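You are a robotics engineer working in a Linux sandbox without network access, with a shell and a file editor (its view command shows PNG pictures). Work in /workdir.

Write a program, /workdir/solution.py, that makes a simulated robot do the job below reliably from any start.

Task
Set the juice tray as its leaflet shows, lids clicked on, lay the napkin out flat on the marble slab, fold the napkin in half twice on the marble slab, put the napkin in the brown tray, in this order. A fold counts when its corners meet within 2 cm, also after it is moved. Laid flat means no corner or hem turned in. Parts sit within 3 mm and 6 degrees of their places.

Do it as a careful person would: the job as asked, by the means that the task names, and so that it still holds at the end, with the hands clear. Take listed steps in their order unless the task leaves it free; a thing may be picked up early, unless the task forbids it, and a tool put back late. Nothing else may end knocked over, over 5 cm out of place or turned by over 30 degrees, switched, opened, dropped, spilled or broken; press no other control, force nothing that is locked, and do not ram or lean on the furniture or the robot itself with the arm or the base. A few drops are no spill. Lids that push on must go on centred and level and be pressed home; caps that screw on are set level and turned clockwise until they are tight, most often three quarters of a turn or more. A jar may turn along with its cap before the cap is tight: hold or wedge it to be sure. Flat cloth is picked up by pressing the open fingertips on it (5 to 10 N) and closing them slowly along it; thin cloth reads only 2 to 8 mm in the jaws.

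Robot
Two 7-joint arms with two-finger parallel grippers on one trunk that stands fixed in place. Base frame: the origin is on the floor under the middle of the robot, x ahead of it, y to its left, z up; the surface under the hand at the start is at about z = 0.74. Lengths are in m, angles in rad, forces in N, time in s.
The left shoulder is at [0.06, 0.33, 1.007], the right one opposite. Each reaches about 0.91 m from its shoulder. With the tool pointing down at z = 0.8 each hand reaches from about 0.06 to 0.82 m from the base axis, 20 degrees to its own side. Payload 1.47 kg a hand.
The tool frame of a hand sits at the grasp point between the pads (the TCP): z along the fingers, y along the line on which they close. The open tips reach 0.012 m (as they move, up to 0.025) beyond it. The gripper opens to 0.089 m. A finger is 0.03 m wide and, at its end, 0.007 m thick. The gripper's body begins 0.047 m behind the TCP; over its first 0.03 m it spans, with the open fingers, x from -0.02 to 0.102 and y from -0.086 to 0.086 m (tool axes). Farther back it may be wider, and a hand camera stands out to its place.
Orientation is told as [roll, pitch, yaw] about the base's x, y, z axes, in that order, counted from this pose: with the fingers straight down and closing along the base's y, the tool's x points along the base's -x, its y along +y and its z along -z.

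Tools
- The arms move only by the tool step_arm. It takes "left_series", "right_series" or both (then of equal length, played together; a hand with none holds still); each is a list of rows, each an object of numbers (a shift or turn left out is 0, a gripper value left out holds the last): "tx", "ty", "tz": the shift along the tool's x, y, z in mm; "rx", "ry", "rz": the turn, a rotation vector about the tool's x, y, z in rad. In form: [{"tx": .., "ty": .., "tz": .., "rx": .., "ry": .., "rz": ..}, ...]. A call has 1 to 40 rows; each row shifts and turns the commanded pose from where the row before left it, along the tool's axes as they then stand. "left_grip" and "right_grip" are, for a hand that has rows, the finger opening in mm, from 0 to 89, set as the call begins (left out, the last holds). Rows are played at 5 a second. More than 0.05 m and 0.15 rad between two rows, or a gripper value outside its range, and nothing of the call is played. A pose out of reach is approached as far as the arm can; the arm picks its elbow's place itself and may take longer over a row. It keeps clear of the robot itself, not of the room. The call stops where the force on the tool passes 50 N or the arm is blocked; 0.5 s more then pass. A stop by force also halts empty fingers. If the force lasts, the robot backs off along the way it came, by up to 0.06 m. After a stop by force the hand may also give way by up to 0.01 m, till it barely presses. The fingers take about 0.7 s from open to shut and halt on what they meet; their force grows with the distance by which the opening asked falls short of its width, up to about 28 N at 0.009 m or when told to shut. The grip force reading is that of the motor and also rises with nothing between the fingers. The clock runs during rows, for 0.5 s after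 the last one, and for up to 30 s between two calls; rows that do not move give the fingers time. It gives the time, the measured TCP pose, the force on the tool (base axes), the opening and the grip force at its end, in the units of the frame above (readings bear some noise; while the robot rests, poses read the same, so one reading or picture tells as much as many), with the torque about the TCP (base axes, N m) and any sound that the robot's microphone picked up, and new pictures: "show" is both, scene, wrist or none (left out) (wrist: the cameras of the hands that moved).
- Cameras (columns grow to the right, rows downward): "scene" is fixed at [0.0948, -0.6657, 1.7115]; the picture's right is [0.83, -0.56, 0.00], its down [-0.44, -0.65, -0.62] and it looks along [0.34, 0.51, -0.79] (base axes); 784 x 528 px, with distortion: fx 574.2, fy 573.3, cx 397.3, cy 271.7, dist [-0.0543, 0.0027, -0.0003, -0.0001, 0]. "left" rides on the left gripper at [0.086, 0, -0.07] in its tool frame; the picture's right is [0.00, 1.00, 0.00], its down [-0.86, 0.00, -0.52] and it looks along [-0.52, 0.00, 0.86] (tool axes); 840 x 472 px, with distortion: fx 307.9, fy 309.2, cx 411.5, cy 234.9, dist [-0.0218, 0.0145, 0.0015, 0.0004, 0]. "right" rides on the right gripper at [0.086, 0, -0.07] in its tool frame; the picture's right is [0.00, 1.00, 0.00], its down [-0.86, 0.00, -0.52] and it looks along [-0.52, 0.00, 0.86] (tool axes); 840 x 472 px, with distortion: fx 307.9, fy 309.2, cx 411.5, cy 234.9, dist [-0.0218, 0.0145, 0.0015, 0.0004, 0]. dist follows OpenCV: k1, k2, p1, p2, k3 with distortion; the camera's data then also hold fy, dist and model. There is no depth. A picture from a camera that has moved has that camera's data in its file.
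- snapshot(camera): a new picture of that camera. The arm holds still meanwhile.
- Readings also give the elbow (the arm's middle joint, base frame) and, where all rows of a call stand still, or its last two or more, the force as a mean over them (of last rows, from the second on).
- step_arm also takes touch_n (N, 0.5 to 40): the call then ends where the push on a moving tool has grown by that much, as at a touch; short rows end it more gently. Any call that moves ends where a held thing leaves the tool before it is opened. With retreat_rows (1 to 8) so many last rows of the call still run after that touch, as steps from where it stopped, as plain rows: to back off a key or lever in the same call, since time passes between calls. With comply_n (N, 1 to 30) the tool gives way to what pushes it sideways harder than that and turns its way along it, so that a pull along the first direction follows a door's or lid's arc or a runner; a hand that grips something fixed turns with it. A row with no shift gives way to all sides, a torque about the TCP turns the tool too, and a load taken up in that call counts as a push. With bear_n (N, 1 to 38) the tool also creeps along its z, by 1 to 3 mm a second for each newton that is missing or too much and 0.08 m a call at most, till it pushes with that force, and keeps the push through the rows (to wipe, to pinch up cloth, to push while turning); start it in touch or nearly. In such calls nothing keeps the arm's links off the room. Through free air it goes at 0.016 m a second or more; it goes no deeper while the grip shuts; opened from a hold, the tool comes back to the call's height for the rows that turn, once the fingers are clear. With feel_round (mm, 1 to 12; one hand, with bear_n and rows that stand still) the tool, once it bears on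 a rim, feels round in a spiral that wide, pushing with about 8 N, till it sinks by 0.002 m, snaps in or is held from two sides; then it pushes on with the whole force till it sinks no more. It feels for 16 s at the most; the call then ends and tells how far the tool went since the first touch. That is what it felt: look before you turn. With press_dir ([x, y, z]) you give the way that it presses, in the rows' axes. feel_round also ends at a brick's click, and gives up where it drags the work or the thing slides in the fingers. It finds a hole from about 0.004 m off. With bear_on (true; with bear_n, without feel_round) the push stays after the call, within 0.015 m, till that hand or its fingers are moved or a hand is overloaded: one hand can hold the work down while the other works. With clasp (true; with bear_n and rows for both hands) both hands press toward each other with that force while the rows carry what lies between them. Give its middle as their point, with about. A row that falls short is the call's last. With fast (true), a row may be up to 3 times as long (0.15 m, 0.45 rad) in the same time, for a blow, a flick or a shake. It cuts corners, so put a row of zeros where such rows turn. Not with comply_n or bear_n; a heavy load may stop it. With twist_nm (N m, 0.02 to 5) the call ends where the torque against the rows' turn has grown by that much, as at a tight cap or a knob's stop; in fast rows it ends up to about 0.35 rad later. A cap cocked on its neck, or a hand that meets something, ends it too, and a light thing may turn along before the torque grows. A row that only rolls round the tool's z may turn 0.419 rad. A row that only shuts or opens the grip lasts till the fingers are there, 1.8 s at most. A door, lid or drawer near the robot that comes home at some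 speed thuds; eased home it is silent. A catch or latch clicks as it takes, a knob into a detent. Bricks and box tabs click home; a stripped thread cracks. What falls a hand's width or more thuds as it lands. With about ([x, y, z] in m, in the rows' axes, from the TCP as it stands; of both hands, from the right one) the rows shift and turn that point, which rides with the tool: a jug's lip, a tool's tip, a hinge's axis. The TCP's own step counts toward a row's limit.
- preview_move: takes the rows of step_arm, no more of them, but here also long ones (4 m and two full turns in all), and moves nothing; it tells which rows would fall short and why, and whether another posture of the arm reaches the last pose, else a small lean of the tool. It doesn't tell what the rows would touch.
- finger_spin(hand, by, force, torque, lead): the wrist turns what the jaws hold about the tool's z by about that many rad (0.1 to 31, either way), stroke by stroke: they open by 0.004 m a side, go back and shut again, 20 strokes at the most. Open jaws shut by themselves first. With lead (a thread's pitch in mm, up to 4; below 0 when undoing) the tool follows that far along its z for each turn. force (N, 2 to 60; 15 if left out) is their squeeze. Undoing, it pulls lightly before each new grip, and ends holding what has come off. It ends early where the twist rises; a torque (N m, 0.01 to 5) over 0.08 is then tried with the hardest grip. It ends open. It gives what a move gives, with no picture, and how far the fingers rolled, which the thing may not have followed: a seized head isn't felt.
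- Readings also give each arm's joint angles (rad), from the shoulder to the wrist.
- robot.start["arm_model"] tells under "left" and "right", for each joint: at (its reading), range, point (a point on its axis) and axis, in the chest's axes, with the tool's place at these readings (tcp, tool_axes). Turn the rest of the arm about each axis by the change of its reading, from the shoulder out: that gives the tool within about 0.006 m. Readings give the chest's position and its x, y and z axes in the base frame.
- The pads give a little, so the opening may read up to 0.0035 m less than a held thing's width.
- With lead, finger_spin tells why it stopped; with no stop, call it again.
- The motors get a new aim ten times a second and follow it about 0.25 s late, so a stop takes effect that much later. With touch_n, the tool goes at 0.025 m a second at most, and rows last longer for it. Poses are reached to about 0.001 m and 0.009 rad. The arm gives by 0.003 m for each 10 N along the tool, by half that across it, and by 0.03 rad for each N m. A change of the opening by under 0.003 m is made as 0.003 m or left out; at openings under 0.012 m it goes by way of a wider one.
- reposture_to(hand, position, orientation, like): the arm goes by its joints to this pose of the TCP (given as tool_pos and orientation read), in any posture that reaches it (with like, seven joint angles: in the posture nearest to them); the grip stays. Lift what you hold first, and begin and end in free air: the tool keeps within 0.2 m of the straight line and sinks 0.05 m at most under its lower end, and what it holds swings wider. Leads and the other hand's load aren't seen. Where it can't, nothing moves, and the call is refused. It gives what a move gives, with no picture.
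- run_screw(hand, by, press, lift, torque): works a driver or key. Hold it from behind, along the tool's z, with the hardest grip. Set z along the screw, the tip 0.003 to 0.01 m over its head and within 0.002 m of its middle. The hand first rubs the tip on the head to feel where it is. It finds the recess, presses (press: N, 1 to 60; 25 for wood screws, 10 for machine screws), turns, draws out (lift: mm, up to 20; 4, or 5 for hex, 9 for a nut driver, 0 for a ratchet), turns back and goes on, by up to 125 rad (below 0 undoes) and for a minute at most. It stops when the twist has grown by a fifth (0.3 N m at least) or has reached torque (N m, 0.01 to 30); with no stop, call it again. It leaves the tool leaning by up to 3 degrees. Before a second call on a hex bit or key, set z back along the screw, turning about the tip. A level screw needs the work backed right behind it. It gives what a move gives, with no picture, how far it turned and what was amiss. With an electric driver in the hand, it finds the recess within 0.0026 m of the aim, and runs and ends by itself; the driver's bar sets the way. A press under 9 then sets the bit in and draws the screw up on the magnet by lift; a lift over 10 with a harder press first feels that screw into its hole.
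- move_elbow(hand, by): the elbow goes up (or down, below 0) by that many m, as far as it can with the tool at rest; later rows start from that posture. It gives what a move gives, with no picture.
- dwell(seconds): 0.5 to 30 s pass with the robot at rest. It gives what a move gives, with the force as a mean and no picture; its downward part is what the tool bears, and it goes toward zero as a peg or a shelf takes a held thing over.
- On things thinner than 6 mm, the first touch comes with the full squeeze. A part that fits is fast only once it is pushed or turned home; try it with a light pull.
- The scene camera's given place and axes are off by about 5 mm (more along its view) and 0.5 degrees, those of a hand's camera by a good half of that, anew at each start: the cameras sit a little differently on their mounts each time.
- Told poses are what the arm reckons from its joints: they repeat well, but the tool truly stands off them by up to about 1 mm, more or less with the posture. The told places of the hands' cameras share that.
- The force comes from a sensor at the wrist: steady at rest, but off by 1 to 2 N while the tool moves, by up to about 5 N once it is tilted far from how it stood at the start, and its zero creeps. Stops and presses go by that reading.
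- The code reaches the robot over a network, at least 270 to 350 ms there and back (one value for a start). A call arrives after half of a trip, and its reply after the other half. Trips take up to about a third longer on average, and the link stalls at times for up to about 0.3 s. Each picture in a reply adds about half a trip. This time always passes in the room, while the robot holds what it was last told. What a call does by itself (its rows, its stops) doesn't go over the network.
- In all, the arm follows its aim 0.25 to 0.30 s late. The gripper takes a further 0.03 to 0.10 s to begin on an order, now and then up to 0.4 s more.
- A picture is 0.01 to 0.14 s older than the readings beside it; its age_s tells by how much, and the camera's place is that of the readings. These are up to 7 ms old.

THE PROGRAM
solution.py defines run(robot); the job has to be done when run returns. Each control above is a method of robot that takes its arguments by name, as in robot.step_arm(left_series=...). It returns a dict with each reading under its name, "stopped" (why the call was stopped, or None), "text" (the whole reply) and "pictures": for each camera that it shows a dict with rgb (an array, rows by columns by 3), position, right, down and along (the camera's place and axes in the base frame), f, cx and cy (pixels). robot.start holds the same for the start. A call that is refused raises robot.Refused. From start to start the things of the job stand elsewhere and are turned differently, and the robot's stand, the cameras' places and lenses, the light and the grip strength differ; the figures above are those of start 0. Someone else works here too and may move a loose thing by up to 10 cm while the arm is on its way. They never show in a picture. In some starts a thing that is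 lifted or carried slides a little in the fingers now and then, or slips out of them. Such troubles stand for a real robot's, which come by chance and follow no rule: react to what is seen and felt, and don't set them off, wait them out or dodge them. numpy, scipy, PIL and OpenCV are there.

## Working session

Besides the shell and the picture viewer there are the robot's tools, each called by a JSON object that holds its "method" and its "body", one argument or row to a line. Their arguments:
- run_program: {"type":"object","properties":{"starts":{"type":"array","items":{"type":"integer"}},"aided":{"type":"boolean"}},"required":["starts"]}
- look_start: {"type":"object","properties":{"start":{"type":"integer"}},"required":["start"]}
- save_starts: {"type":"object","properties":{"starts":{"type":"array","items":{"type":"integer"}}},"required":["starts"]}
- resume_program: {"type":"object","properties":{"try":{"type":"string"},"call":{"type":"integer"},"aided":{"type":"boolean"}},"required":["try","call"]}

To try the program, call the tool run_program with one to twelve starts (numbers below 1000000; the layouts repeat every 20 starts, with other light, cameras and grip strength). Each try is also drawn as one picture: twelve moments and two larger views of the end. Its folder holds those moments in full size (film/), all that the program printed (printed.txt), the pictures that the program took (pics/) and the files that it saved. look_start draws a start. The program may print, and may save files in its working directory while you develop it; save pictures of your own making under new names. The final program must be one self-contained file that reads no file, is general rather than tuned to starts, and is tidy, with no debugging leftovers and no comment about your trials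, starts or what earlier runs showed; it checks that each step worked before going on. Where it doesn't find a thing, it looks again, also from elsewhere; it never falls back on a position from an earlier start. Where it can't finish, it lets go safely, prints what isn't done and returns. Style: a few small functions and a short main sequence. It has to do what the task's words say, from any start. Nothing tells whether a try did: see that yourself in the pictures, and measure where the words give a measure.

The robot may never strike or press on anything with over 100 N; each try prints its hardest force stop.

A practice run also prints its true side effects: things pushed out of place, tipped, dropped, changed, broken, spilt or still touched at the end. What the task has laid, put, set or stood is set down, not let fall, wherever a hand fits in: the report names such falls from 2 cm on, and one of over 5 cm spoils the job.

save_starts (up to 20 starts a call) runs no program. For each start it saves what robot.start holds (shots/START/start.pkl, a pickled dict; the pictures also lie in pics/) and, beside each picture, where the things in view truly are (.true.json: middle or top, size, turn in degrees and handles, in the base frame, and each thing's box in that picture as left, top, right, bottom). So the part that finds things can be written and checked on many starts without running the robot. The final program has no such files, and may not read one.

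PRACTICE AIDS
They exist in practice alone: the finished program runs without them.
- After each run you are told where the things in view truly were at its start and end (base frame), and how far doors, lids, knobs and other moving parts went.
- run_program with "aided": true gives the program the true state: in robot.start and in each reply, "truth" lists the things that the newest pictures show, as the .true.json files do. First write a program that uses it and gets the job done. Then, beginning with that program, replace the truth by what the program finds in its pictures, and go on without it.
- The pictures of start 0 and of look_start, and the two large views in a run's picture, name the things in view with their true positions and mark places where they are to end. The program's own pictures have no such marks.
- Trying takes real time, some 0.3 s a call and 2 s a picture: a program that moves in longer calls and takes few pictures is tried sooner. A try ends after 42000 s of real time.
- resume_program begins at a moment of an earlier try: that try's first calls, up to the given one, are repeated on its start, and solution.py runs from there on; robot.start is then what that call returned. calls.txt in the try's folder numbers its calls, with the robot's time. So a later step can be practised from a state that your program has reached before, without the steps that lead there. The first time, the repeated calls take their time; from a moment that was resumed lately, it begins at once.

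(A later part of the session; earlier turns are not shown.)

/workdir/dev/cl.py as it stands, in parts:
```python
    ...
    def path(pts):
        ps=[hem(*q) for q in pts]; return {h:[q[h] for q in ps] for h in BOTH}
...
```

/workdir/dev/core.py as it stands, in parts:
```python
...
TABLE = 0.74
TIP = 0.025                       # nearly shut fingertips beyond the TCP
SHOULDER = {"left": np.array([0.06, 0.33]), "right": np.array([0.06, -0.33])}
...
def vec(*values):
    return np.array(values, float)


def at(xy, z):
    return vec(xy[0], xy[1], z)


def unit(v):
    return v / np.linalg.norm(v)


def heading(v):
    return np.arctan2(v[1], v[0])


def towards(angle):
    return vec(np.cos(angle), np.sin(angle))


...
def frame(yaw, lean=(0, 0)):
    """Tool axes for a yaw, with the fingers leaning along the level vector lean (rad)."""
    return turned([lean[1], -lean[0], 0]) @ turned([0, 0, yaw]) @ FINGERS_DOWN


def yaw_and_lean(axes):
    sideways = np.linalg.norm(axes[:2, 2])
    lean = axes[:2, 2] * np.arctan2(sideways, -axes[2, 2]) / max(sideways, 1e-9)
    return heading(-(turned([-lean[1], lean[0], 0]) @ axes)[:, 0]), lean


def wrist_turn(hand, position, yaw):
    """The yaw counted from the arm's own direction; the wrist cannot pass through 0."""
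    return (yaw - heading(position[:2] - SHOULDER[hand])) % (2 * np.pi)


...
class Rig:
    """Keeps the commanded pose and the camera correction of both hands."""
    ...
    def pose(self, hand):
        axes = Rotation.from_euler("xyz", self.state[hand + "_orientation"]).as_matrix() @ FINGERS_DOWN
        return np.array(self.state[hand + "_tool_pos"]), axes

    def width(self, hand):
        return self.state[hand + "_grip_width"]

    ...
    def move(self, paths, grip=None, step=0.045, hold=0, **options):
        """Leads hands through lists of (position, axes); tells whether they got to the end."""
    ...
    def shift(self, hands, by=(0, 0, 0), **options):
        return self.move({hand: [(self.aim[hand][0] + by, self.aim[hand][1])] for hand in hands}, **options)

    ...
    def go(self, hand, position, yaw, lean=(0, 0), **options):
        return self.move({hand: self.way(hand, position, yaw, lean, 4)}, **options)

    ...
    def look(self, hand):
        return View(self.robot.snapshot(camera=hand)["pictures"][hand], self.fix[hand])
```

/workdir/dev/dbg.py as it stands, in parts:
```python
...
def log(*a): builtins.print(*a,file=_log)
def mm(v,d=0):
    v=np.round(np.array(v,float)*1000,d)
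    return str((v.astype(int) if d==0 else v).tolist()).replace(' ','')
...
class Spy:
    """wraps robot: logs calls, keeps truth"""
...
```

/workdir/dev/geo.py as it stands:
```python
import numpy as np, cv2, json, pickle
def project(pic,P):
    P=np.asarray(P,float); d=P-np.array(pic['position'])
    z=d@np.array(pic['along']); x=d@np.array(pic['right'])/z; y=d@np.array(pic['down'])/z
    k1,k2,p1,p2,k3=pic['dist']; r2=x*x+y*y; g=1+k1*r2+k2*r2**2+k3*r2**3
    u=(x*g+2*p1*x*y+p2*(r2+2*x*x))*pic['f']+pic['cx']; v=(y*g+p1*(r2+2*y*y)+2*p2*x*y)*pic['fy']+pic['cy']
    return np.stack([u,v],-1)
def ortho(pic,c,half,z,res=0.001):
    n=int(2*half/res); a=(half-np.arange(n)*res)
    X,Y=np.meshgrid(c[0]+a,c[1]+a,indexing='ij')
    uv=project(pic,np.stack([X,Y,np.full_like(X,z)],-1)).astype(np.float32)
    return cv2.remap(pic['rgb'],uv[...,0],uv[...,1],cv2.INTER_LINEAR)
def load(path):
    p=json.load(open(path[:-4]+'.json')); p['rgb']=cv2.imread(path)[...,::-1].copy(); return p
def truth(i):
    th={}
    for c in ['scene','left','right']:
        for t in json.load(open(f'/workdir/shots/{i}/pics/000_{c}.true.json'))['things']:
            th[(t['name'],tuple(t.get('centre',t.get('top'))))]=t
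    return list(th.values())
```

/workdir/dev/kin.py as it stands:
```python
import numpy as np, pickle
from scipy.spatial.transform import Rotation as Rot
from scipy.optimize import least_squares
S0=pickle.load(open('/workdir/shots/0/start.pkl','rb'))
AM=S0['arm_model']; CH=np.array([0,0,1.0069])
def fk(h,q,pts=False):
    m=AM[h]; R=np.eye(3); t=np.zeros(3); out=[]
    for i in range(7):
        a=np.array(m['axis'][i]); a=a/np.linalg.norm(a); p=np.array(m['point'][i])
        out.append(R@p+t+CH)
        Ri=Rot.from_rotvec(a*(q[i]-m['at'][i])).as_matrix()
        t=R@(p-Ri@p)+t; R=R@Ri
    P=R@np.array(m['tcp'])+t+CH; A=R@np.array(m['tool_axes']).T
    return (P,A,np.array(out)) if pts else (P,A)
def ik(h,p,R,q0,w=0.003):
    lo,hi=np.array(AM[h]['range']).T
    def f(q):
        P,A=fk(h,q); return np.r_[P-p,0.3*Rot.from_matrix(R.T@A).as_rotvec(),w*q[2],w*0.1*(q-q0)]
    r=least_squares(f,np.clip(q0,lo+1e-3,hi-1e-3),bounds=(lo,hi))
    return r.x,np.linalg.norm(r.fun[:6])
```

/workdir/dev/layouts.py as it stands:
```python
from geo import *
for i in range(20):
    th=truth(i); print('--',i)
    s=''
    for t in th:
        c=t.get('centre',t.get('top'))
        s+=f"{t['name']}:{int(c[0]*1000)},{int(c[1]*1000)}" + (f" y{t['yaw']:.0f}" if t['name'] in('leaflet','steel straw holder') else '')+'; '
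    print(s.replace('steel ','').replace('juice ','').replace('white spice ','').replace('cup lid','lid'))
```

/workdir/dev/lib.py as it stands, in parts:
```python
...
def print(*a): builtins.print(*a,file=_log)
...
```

View /workdir/dev/m1.png

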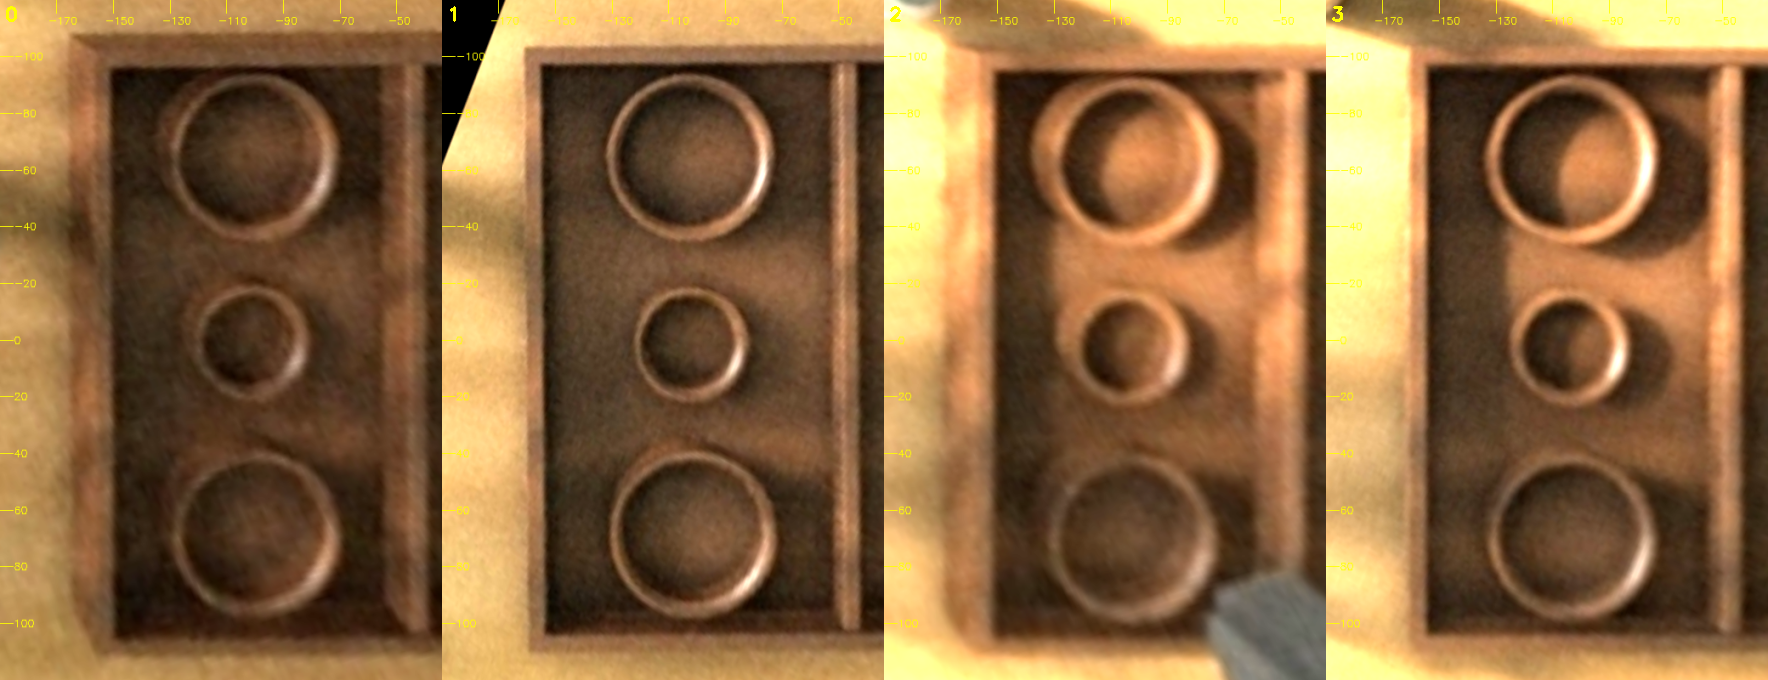

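```bash
cd /workdir/dev; python - <<'E'
from kin import *
from core import frame,vec
import json,glob
np.set_printoptions(precision=2,suppress=True,linewidth=200)
for z in (0.775,0.85,0.95,1.05):
  q=np.array([0,0.2,0,2.4,0,1.2,0.]); o=[]
  for r in (0.26,0.23,0.2,0.17,0.14):
    q,e=ik('right',vec(0.06+r,-0.33,z),frame(np.pi),q); o.append(f'r{r} {q[[1,2,3,5]]} e{e*1000:.0f}')
  print(z,*o)
seen=set()
for s in range(20):
  for f in glob.glob(f'/workdir/shots/{s}/pics/*.true.json'):
    t=json.load(open(f))
    for x in (t if isinstance(t,list) else t['things']):
      if x['name'] not in seen: seen.add(x['name']); print(s,x['name'],x.get('centre'),x.get('size'),x.get('foot_top_z'),x.get('tilt'))
for s in range(20):
  st=pickle.load(open(f'/workdir/shots/{s}/start.pkl','rb')); print(s,np.array(st['left_tool_pos']),np.array(st['left_orientation']),np.array(st['right_tool_pos']),np.array(st['right_orientation']))
E
python layouts.py | grep -o "^-- [0-9]*\|leaflet:[-0-9,]* y-[0-9]*\|marble slab:[0-9,]*" | tr '\n' ' '
```

```text
0.775 r0.26 [-0.26 -0.    2.99  0.42] e0 r0.23 [-0.39 -0.    3.09  0.44] e0 r0.2 [-0.61  0.64  3.16  0.59] e0 r0.17 [-1.82  1.54  3.16  1.82] e4 r0.14 [-2.02  1.56  3.16  2.06] e25
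0.85 r0.26 [-0.57 -0.    2.92  0.79] e0 r0.23 [-0.73 -0.    3.01  0.87] e0 r0.2 [-0.93 -0.    3.09  0.98] e0 r0.17 [-1.21 -0.38  3.16  1.2 ] e0 r0.14 [-1.84 -0.88  3.16  1.83] e0
0.95 r0.26 [-0.75 -0.    2.72  1.18] e0 r0.23 [-0.89 -0.    2.79  1.25] e0 r0.2 [-1.05 -0.    2.85  1.34] e0 r0.17 [-1.21 -0.    2.9   1.45] e0 r0.14 [-1.38 -0.    2.93  1.58] e0
1.05 r0.26 [-0.76 -0.    2.44  1.47] e0 r0.23 [-0.88 -0.    2.49  1.53] e0 r0.2 [-0.99 -0.    2.54  1.59] e0 r0.17 [-1.11 -0.    2.58  1.67] e0 r0.14 [-1.22 -0.    2.6   1.76] e0
0 white spice shaker [0.586, -0.488, 0.767] [0.03, 0.03, 0.054] [0.74, 0.794] 0
0 green juice cup [0.37, -0.088, 0.782] [0.054, 0.054, 0.085] [0.74, 0.825] 0
0 steel straw [0.481, -0.467, 0.82] [0.008, 0.008, 0.145] [0.748, 0.893] 0
0 orange juice cup [0.328, -0.184, 0.782] [0.054, 0.054, 0.085] [0.74, 0.825] 0
0 green cup lid [0.36, -0.432, 0.754] [0.058, 0.058, 0.028] [0.74, 0.768] 0
0 orange cup lid [0.386, -0.344, 0.754] [0.058, 0.058, 0.028] [0.74, 0.768] 0
0 napkin [0.685, 0.177, 0.759] None None None
0 marble slab None [0.34, 0.33] None None
0 brown tray None [0.196, 0.196] None None
0 clear shot beaker [0.355, -0.607, 0.767] [0.054, 0.054, 0.055] [0.74, 0.795] 0
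0 clear juicing bowl [0.38, -0.75, 0.767] [0.166, 0.09, 0.055] [0.74, 0.795] 0
0 black pulp beaker [0.355, -0.522, 0.767] [0.054, 0.054, 0.055] [0.74, 0.795] 0
0 orange shaft seal [0.455, -0.635, 0.746] [0.029, 0.029, 0.013] [0.74, 0.753] 0
0 green froth sieve [0.44, -0.555, 0.752] [0.056, 0.056, 0.025] [0.74, 0.765] 0
0 white wiper cage [0.37, -0.905, 0.771] [0.082, 0.082, 0.062] [0.74, 0.802] 0
1 steel straw holder [0.476, -0.319, 0.762] [0.044, 0.084, 0.045] [0.74, 0.785] 0
1 green pusher [0.52, -0.41, 0.781] [0.04, 0.04, 0.082] [0.74, 0.822] 0
2 red juicer base [0.615, -0.635, 0.805] [0.26, 0.112, 0.13] [0.74, 0.87] 0
3 leaflet [0.754, -0.033, 0.873] [0.42, 0.193, 0.265] [0.74, 1.005] 0
6 red feed hopper [0.565, -0.475, 0.76] [0.08, 0.08, 0.04] [0.74, 0.78] 0
0 [0.39 0.07 1.08] [ 0. -0.  0.] [ 0.27 -0.67  1.01] [0. 0. 0.]
1 [0.44 0.23 1.01] [0. 0. 0.] [ 0.44 -0.16  1.  ] [0. 0. 0.]
2 [0.37 0.12 1.07] [0. 0. 0.] [ 0.35 -0.6   1.09] [ 0.  0. -0.]
3 [0.37 0.14 1.08] [0. 0. 0.] [ 0.42 -0.19  1.02] [0. 0. 0.]
4 [0.43 0.17 1.01] [0. 0. 0.] [ 0.34 -0.62  1.04] [ 0. -0.  0.]
5 [0.42 0.18 1.05] [0. 0. 0.] [ 0.42 -0.19  1.05] [ 0. -0.  0.]
6 [0.45 0.12 1.02] [0. 0. 0.] [ 0.56 -0.27  0.99] [-0. -0. -0.]
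7 [0.46 0.05 1.  ] [0. 0. 0.] [ 0.4  -0.23  1.04] [0. 0. 0.]
8 [0.42 0.2  1.07] [0. 0. 0.] [ 0.41 -0.22  1.04] [ 0. -0.  0.]
9 [0.42 0.2  1.09] [0.01 0.   0.  ] [ 0.49 -0.19  0.98] [-0.  0.  0.]
10 [0.39 0.06 1.09] [0. 0. 0.] [ 0.31 -0.65  1.07] [-0.  0.  0.]
11 [0.45 0.1  0.99] [-0.  0.  0.] [ 0.44 -0.24  1.09] [0. 0. 0.]
12 [0.43 0.17 1.06] [ 0.   -0.   -0.01] [ 0.41 -0.22  1.08] [0. 0. 0.]
13 [0.45 0.1  1.  ] [0. 0. 0.] [ 0.44 -0.23  0.99] [-0.  0.  0.]
14 [0.56 0.28 1.01] [0. 0. 0.] [ 0.61 -0.2   0.98] [ 0. -0.  0.]
15 [0.44 0.13 1.05] [0. 0. 0.] [ 0.31 -0.64  1.03] [ 0. -0.  0.]
16 [0.44 0.14 0.99] [0. 0. 0.] [ 0.42 -0.2   1.05] [ 0. -0.  0.]
17 [0.45 0.11 1.06] [-0.  0.  0.] [ 0.45 -0.26  1.02] [0. 0. 0.]
18 [0.45 0.12 1.03] [ 0. -0.  0.] [ 0.33 -0.62  1.06] [0. 0. 0.]
19 [0.43 0.16 1.04] [0. 0. 0.] [ 0.43 -0.18  1.01] [0. 0. 0.]
-- 0 marble slab:465,125 -- 1 marble slab:465,275 -- 2 marble slab:515,275 -- 3 marble slab:415,225 leaflet:754,-33 y-89 -- 4 marble slab:465,225 -- 5 marble slab:465,275 -- 6 marble slab:415,225 leaflet:763,-162 y-101 -- 7 marble slab:365,175 leaflet:707,-221 y-83 -- 8 marble slab:465,275 -- 9 marble slab:465,225 -- 10 marble slab:515,175 -- 11 marble slab:465,175 -- 12 marble slab:465,225 -- 13 marble slab:465,175 leaflet:812,-191 y-85 -- 14 marble slab:365,275 leaflet:723,-54 y-81 -- 15 marble slab:515,175 -- 16 marble slab:515,225 -- 17 marble slab:415,225 -- 18 marble slab:465,225 -- 19 marble slab:415,225 leaflet:758,-136 y-92 
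```

```bash
cd /workdir/dev; python - <<'E'
import cv2,glob
a=cv2.imread(glob.glob('/workdir/shots/3/pics/*scene.png')[0])
b=cv2.imread(glob.glob('/workdir/shots/0/pics/*scene.png')[0])
a=cv2.resize(a[270:528,220:700],None,fx=3,fy=3,interpolation=cv2.INTER_CUBIC)
cv2.imwrite('m1.png',a)
E
```

```text
(no output)
```

View /workdir/dev/m1.png

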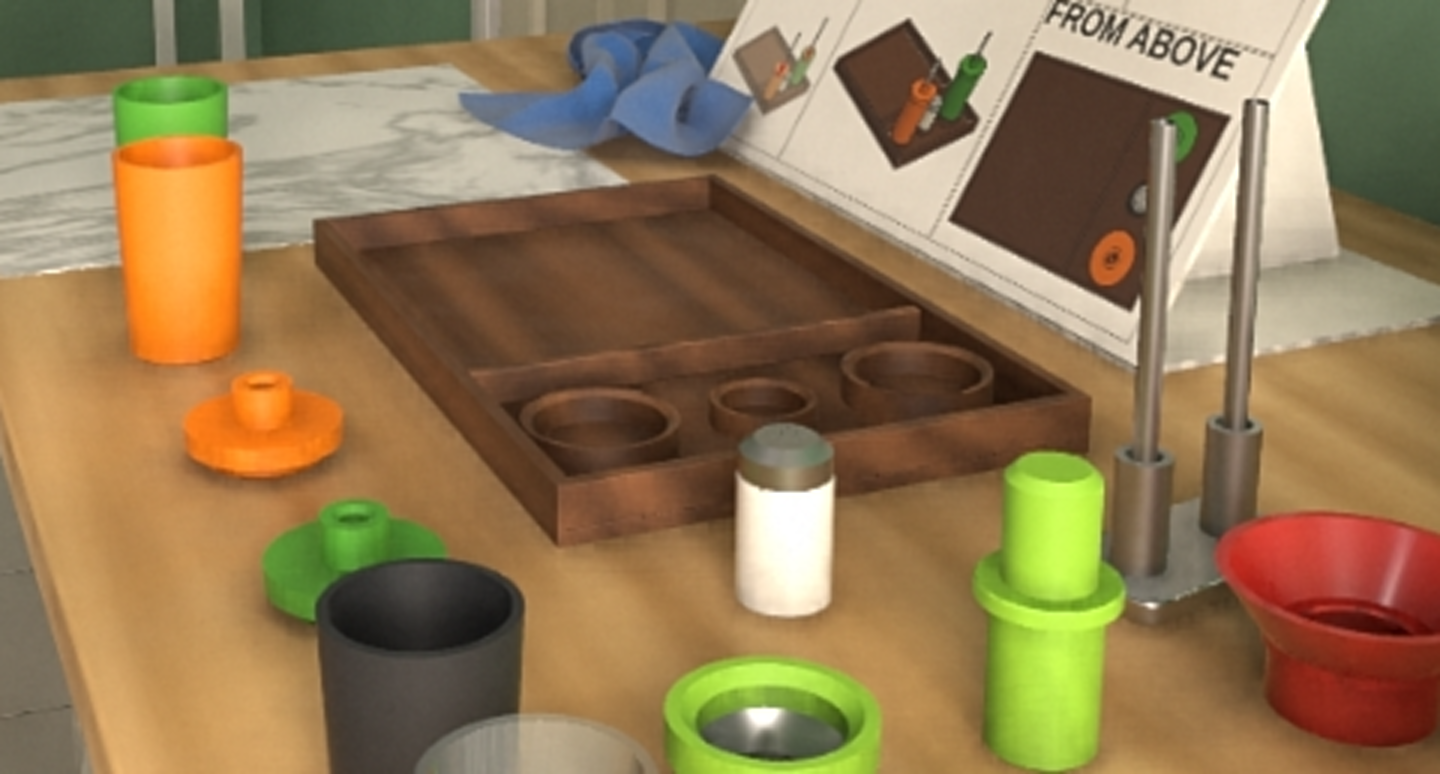

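```bash
cd /workdir; cat > dev/asm.py <<'E'
from dbg import *
H='right'
def tipped(tip,yaw,lean=(0,0)):
    R=frame(yaw,lean); return tip-TIP*R[:,2],R
# boxes of the hand: x from, x to, half width (added to half the opening or absolute), height over the tips
def clearance(tip,yaw,opening,things,wall):
    boxes=[(-0.017,0.017,opening/2+0.012,0.0),(-0.02,0.02,opening/2+0.042,0.03),(-0.02,0.102,0.086,0.07),(-0.042,0.11,0.086,0.1)]
    ex,ey=-towards(yaw),towards(yaw+np.pi/2); room=0.035
    for x0,x1,half,rise in boxes:
        for xy,r,top in things:
            if top+0.006>tip[2]+rise:
                d=xy-tip[:2]; room=min(room,np.hypot(max(x0-d@ex,d@ex-x1,0),max(abs(d@ey)-half,0))-r)
        far=tip[0]+max(x0*ex[0],x1*ex[0])+half*abs(ey[0])
        room=min(room,wall+0.7*(tip[2]+rise-TABLE)-far)
    return room
def best_yaw(rig,tip,opening,things,wall):
    out=tip[:2]-SHOULDER[H]; near=np.linalg.norm(out)<0.235
    now=wrist_turn(H,rig.aim[H][0],yaw_and_lean(rig.aim[H][1])[0])
    turns=[np.pi] if near else np.arange(0.45,5.9,0.13)
    t=max(turns,key=lambda t:clearance(tip,heading(out)+t,opening,things,wall)-0.001*abs(t-now))
    log('   yaw',round(t,2),'room',mm(clearance(tip,heading(out)+t,opening,things,wall)))
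    return heading(out)+t
PART={'shaker':(0.015,0.054,0.032,0.055),'cup':(0.027,0.085,0.055,0.08),'lid':(0.029,0.028,0.0155,0.045),'straw':(0.004,0.153,0.125,0.032)}
NAMES={'shaker':'white spice shaker','orange cup':'orange juice cup','green cup':'green juice cup','orange lid':'orange cup lid','green lid':'green cup lid'}
class World:
    def __init__(s,spy): s.spy=spy; s.straws=[np.array(t['centre']) for t in spy.truth.get('steel straw',[])]
    def true(s,name):
        if name.endswith('straw'):
            for t in s.spy.truth.get('steel straw',[]):
                c=np.array(t['centre'])
                if len(s.straws)<2 and all(np.linalg.norm(c-o)>0.02 for o in s.straws): s.straws.append(c)
            k=int(name[0]); t=min(s.spy.truth['steel straw'],key=lambda t:np.linalg.norm(np.array(t['centre'][:2])-s.straws[k][:2]))
            return t
        return s.spy.truth[NAMES[name]][0]
    def xy(s,name): return np.array(s.true(name)['centre'][:2])
    def things(s,but):
        o=[(s.xy(n),PART[n.split()[-1]][0],s.true(n)['foot_top_z'][1]) for n in NAMES if n!=but]
        return o+[(c[:2],0.004,0.897) for k,c in enumerate(s.straws) if f'{k} straw'!=but]
    def rings(s):
        t=[t for t in s.spy.truth['brown tray'] if 'centre' in t]
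        if t: s.tray=t[0]
        a=np.radians(s.tray['yaw']+90); c=np.array(s.tray['centre'][:2])
        return [c+d*towards(a)-0.105*towards(a+np.pi/2) for d in (-0.067,0,0.067)]
def snap(rig,tag):
    rig.robot.tag='_'+tag.replace(' ',''); return rig.look(H)
def over(rig,xy,yaw,z=0.94):
    p=at(xy+0.07*towards(yaw),z); rig.go(H,p,yaw)
def held(rig,w,name,tag):
    if name.endswith('straw'): w.straws[int(name[0])]=rig.pose(H)[0]
    snap(rig,tag+name); t=w.true(name); log('   held',name,tag,mm(np.array(t['centre'])-rig.pose(H)[0]),'tilt',t['tilt'],'w',mm(rig.width(H),1))
def pick(rig,w,name,wall):
    r,top,grip,opening=PART[name.split()[-1]]
    for k in range(4):
        xy=w.xy(name); tip=at(xy,TABLE+grip); yaw=best_yaw(rig,tip,opening,w.things(name),wall)
        out=xy-SHOULDER[H]; lean=-unit(out)*max(0.235-np.linalg.norm(out),0)/0.29; tip[2]+=0.015*np.linalg.norm(lean)
        rig.go(H,at(xy+0.05*towards(yaw)*(not lean.any()),max(0.935,TABLE+top+0.08)),yaw,lean,grip=0.089); snap(rig,'over'+name)
        if np.linalg.norm(w.xy(name)-xy)>0.002: log('   MOVED',name,mm(w.xy(name)-xy)); continue
        rig.move({H:[tipped(at(xy,0.915),yaw,lean),tipped(at(xy,TABLE+top+0.012),yaw,lean)]}); snap(rig,'near'+name)
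        if np.linalg.norm(w.xy(name)-xy)>0.002: log('   MOVED late',name,mm(w.xy(name)-xy)); rig.shift([H],(0,0,0.94-rig.aim[H][0][2])); continue
        break
    rig.shift([H],grip=opening,hold=1)
    rig.move({H:[tipped(tip,yaw,lean)]},touch_n=6)
    rig.shift([H],grip=0,hold=3); held(rig,w,name,'got')
    rig.shift([H],(0,0,0.045 if 'straw' in name else 0.02),step=0.015)
    rig.shift([H],(0,0,0.905-(TABLE if 'straw' not in name else 0.748)-(0.045 if 'straw' in name else 0.02))); held(rig,w,name,'up')
    return np.linalg.norm(lean)
def bring(rig,w,name,xy,z,lean,wall):
    r,top,grip,opening=PART[name.split()[-1]]
    tip=at(xy,z+grip+0.015*lean-(0.008 if 'straw' in name else 0)); yaw=best_yaw(rig,tip,opening,w.things(name),wall); L=-lean*towards(yaw+np.pi)
    p,R=tipped(tip,yaw,L); rig.go(H,at(p,rig.aim[H][0][2]),yaw,L); held(rig,w,name,'there')
    return p,R,opening
def leave(rig,w,name,opening):
    rig.shift([H],grip=min(rig.width(H)+0.02,0.089),hold=1); rig.shift([H],(0,0,max(0.94-rig.aim[H][0][2],0.05)))
    snap(rig,'left'+name); t=w.true(name); log('   left',name,t['centre'],t['tilt'],t['foot_top_z'])
def assemble(rig,spy):
    w=World(spy); wall=spy.truth['marble slab'][0]['top'][0]+0.245
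    for name,k in (('shaker',1),('orange cup',0),('green cup',2)):
        over(rig,w.rings()[1],1.57); snap(rig,'rings'); 
        lean=pick(rig,w,name,wall); p,R,o=bring(rig,w,name,w.rings()[k],0.746,lean,wall)
        rig.move({H:[(p+vec(0,0,0.022),R)]}); held(rig,w,name,'low')
        rig.move({H:[(p-vec(0,0,0.005),R)]},touch_n=4,step=0.005); log('   down',mm(rig.pose(H)[0]-p,1)); leave(rig,w,name,o); log('   ring',mm(w.rings()[k]))
    for c in ('orange','green'):
        name=c+' lid'; over(rig,w.xy(c+' cup'),1.57); snap(rig,'seat'+c)
        lean=pick(rig,w,name,wall); p,R,o=bring(rig,w,name,w.xy(c+' cup'),0.823,lean,wall)
        rig.move({H:[(p+vec(0,0,0.018),R)]}); held(rig,w,name,'low')
        rig.move({H:[(p-vec(0,0,0.003),R)]},touch_n=4,step=0.003); log('   touch',mm(rig.pose(H)[0]-p,1))
        rig.move({H:[(p-vec(0,0,0.016),R)]},touch_n=38,step=0.002); log('   press',mm(rig.pose(H)[0]-p,1),[l for l in rig.state['text'].split('\n') if 'ound' in l or 'click' in l])
        rig.move({H:[(p+vec(0,0,0.001),R)]},hold=1); leave(rig,w,name,o)
    for k,c in enumerate(('orange','green')):
        name=f'{k} straw'; w.true(name) if len(w.straws)>k else w.true('0 straw'); over(rig,w.xy(c+' lid'),1.57,0.96); snap(rig,'hole'+c)
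        lean=pick(rig,w,name,wall); p,R,o=bring(rig,w,name,w.xy(c+' lid'),0.749,lean,wall)
        rig.move({H:[(p+vec(0,0,0.11),R)]}); held(rig,w,name,'low')
        rig.move({H:[(p-vec(0,0,0.006),R)]},touch_n=4,step=0.005); log('   down',mm(rig.pose(H)[0]-p,1)); leave(rig,w,name,o)
def aimed(target,yaw,height,tilt=0.35):
    return at(np.array(target[:2])+towards(yaw)*(0.086-(height+0.07)*np.tan(tilt)),TABLE+height)
def survey(rig,spy):
    rig.go('left',vec(0.3,0.5,1.05),3.0)
    for yaw,h,T in [(1.57,0.2,(0.43,0.15)),(3.0,0.25,(0.40,0.12)),(4.4,0.2,(0.40,0.1))]:
        rig.go(H,aimed(T,yaw,h),yaw); snap(rig,'marble')
    for x,y,yaw in [(0.42,0.0,4.71),(0.44,-0.25,4.71),(0.44,-0.42,1.57),(0.42,-0.15,1.57)]:
        rig.go(H,vec(x,y,1.08),yaw); snap(rig,'survey')
E
cat > solution.py <<'E'
import sys; sys.path.insert(0,'/workdir/dev')
from asm import *
def run(robot):
    spy=Spy(robot,True); rig=Rig(spy)
    survey(rig,spy); assemble(rig,spy)
E
```

```text
(no output)
```

{"method": "run_program", "body": {
  "starts": [0,14],
  "aided": true
}}

```text
start 0: the program ran to its end; ended at 258 s after 171 calls; force stops 0; side effects: none; picture: runs/038_start0/film.png
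truly, at the start (base frame, m): white spice shaker middle [0.586, -0.488, 0.767], turned -118.0 degrees; green juice cup middle [0.37, -0.088, 0.782], turned 124.0 degrees; steel straw middle [0.481, -0.467, 0.82], turned -89.0 degrees; orange juice cup middle [0.328, -0.184, 0.782], turned -84.0 degrees; steel straw middle [0.525, -0.466, 0.82], turned -89.0 degrees; green cup lid middle [0.36, -0.432, 0.754], turned -97.0 degrees; orange cup lid middle [0.386, -0.344, 0.754], turned 5.0 degrees; napkin middle [0.685, 0.177, 0.759], its own corners [[0.785, 0.207, 0.744], [0.773, 0.114, 0.741], [0.644, 0.035, 0.741], [0.612, 0.262, 0.741]], 40% lying open; marble slab top [0.465, 0.125, 0.74], turned -90.0 degrees; brown tray top [0.545, -0.185, 0.746], turned -90.0 degrees; clear shot beaker middle [0.355, -0.607, 0.767], turned -90.0 degrees; clear juicing bowl middle [0.38, -0.75, 0.767], turned -90.0 degrees; black pulp beaker middle [0.355, -0.522, 0.767], turned -90.0 degrees; orange shaft seal middle [0.455, -0.635, 0.746], turned -90.0 degrees; green froth sieve middle [0.44, -0.555, 0.752], turned -90.0 degrees; white wiper cage middle [0.37, -0.905, 0.771], turned -70.0 degrees
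truly, at the end (base frame, m): white spice shaker middle [0.546, -0.342, 0.773], turned -60.0 degrees; green juice cup middle [0.612, -0.342, 0.788], turned -170.0 degrees; steel straw middle [0.441, -0.176, 0.766], turned 97.0 degrees; orange juice cup middle [0.53, -0.11, 0.771], turned 100.0 degrees; steel straw middle [0.611, -0.342, 0.823], turned -75.0 degrees; green cup lid middle [0.612, -0.342, 0.839], turned -81.0 degrees; orange cup lid middle [0.526, -0.111, 0.809], turned 40.0 degrees; napkin middle [0.685, 0.177, 0.759], its own corners [[0.785, 0.207, 0.744], [0.773, 0.114, 0.741], [0.644, 0.035, 0.741], [0.612, 0.262, 0.741]], 40% lying open; marble slab top [0.465, 0.125, 0.74], turned -90.0 degrees; brown tray top [0.545, -0.185, 0.746], turned -90.0 degrees; leaflet middle [0.806, -0.286, 0.873], turned -89.0 degrees; brown tray middle [0.545, -0.24, 0.751], turned -90.0 degrees; steel straw holder middle [0.503, -0.467, 0.762], turned -88.0 degrees; green pusher middle [0.52, -0.56, 0.781], turned -90.0 degrees; red feed hopper middle [0.615, -0.575, 0.76], turned -90.0 degrees; green froth sieve middle [0.44, -0.555, 0.752], turned -90.0 degrees

start 14: the program ran to its end; ended at 274 s after 166 calls; force stops 0; side effects: none; picture: runs/038_start14/film.png
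truly, at the start (base frame, m): white spice shaker middle [0.311, -0.286, 0.767], turned 95.0 degrees; green juice cup middle [0.276, 0.044, 0.782], turned 133.0 degrees; steel straw middle [0.489, -0.339, 0.82], turned -71.0 degrees; orange juice cup middle [0.262, -0.05, 0.782], turned -130.0 degrees; steel straw middle [0.531, -0.325, 0.82], turned -71.0 degrees; green cup lid middle [0.217, -0.261, 0.754], turned -123.0 degrees; orange cup lid middle [0.267, -0.149, 0.754], turned -83.0 degrees; napkin middle [0.585, 0.291, 0.755], its own corners [[0.648, 0.351, 0.779], [0.697, 0.286, 0.741], [0.615, 0.174, 0.766], [0.469, 0.331, 0.741]], 41% lying open; marble slab top [0.365, 0.275, 0.74], turned -90.0 degrees; brown tray top [0.445, -0.035, 0.746], turned -90.0 degrees; leaflet middle [0.723, -0.054, 0.873], turned -81.0 degrees; steel straw holder middle [0.51, -0.332, 0.762], turned -71.0 degrees; brown tray middle [0.445, -0.09, 0.751], turned -90.0 degrees; red feed hopper middle [0.515, -0.425, 0.76], turned -90.0 degrees; green pusher middle [0.42, -0.41, 0.781], turned -90.0 degrees; green froth sieve middle [0.34, -0.405, 0.752], turned -90.0 degrees
truly, at the end (base frame, m): white spice shaker middle [0.476, -0.168, 0.765], turned 158.0 degrees; green juice cup middle [0.511, -0.193, 0.788], turned -172.0 degrees; steel straw middle [0.281, -0.268, 0.744], turned 146.0 degrees; orange juice cup middle [0.38, -0.191, 0.788], turned -160.0 degrees; steel straw middle [0.51, -0.193, 0.823], turned -56.0 degrees; green cup lid middle [0.511, -0.193, 0.839], turned -127.0 degrees; orange cup lid middle [0.38, -0.191, 0.84], turned -97.0 degrees; napkin middle [0.585, 0.291, 0.755], its own corners [[0.648, 0.351, 0.779], [0.697, 0.286, 0.741], [0.615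, 0.174, 0.766], [0.469, 0.331, 0.741]], 41% lying open; marble slab top [0.365, 0.275, 0.74], turned -90.0 degrees; brown tray top [0.445, -0.035, 0.746], turned -90.0 degrees; brown tray middle [0.445, -0.09, 0.751], turned -90.0 degrees; steel straw holder middle [0.509, -0.332, 0.762], turned -71.0 degrees; leaflet middle [0.723, -0.054, 0.873], turned -81.0 degrees; green pusher middle [0.42, -0.41, 0.781], turned -90.0 degrees; red feed hopper middle [0.515, -0.425, 0.76], turned -90.0 degrees; green froth sieve middle [0.34, -0.405, 0.752], turned -90.0 degrees
```

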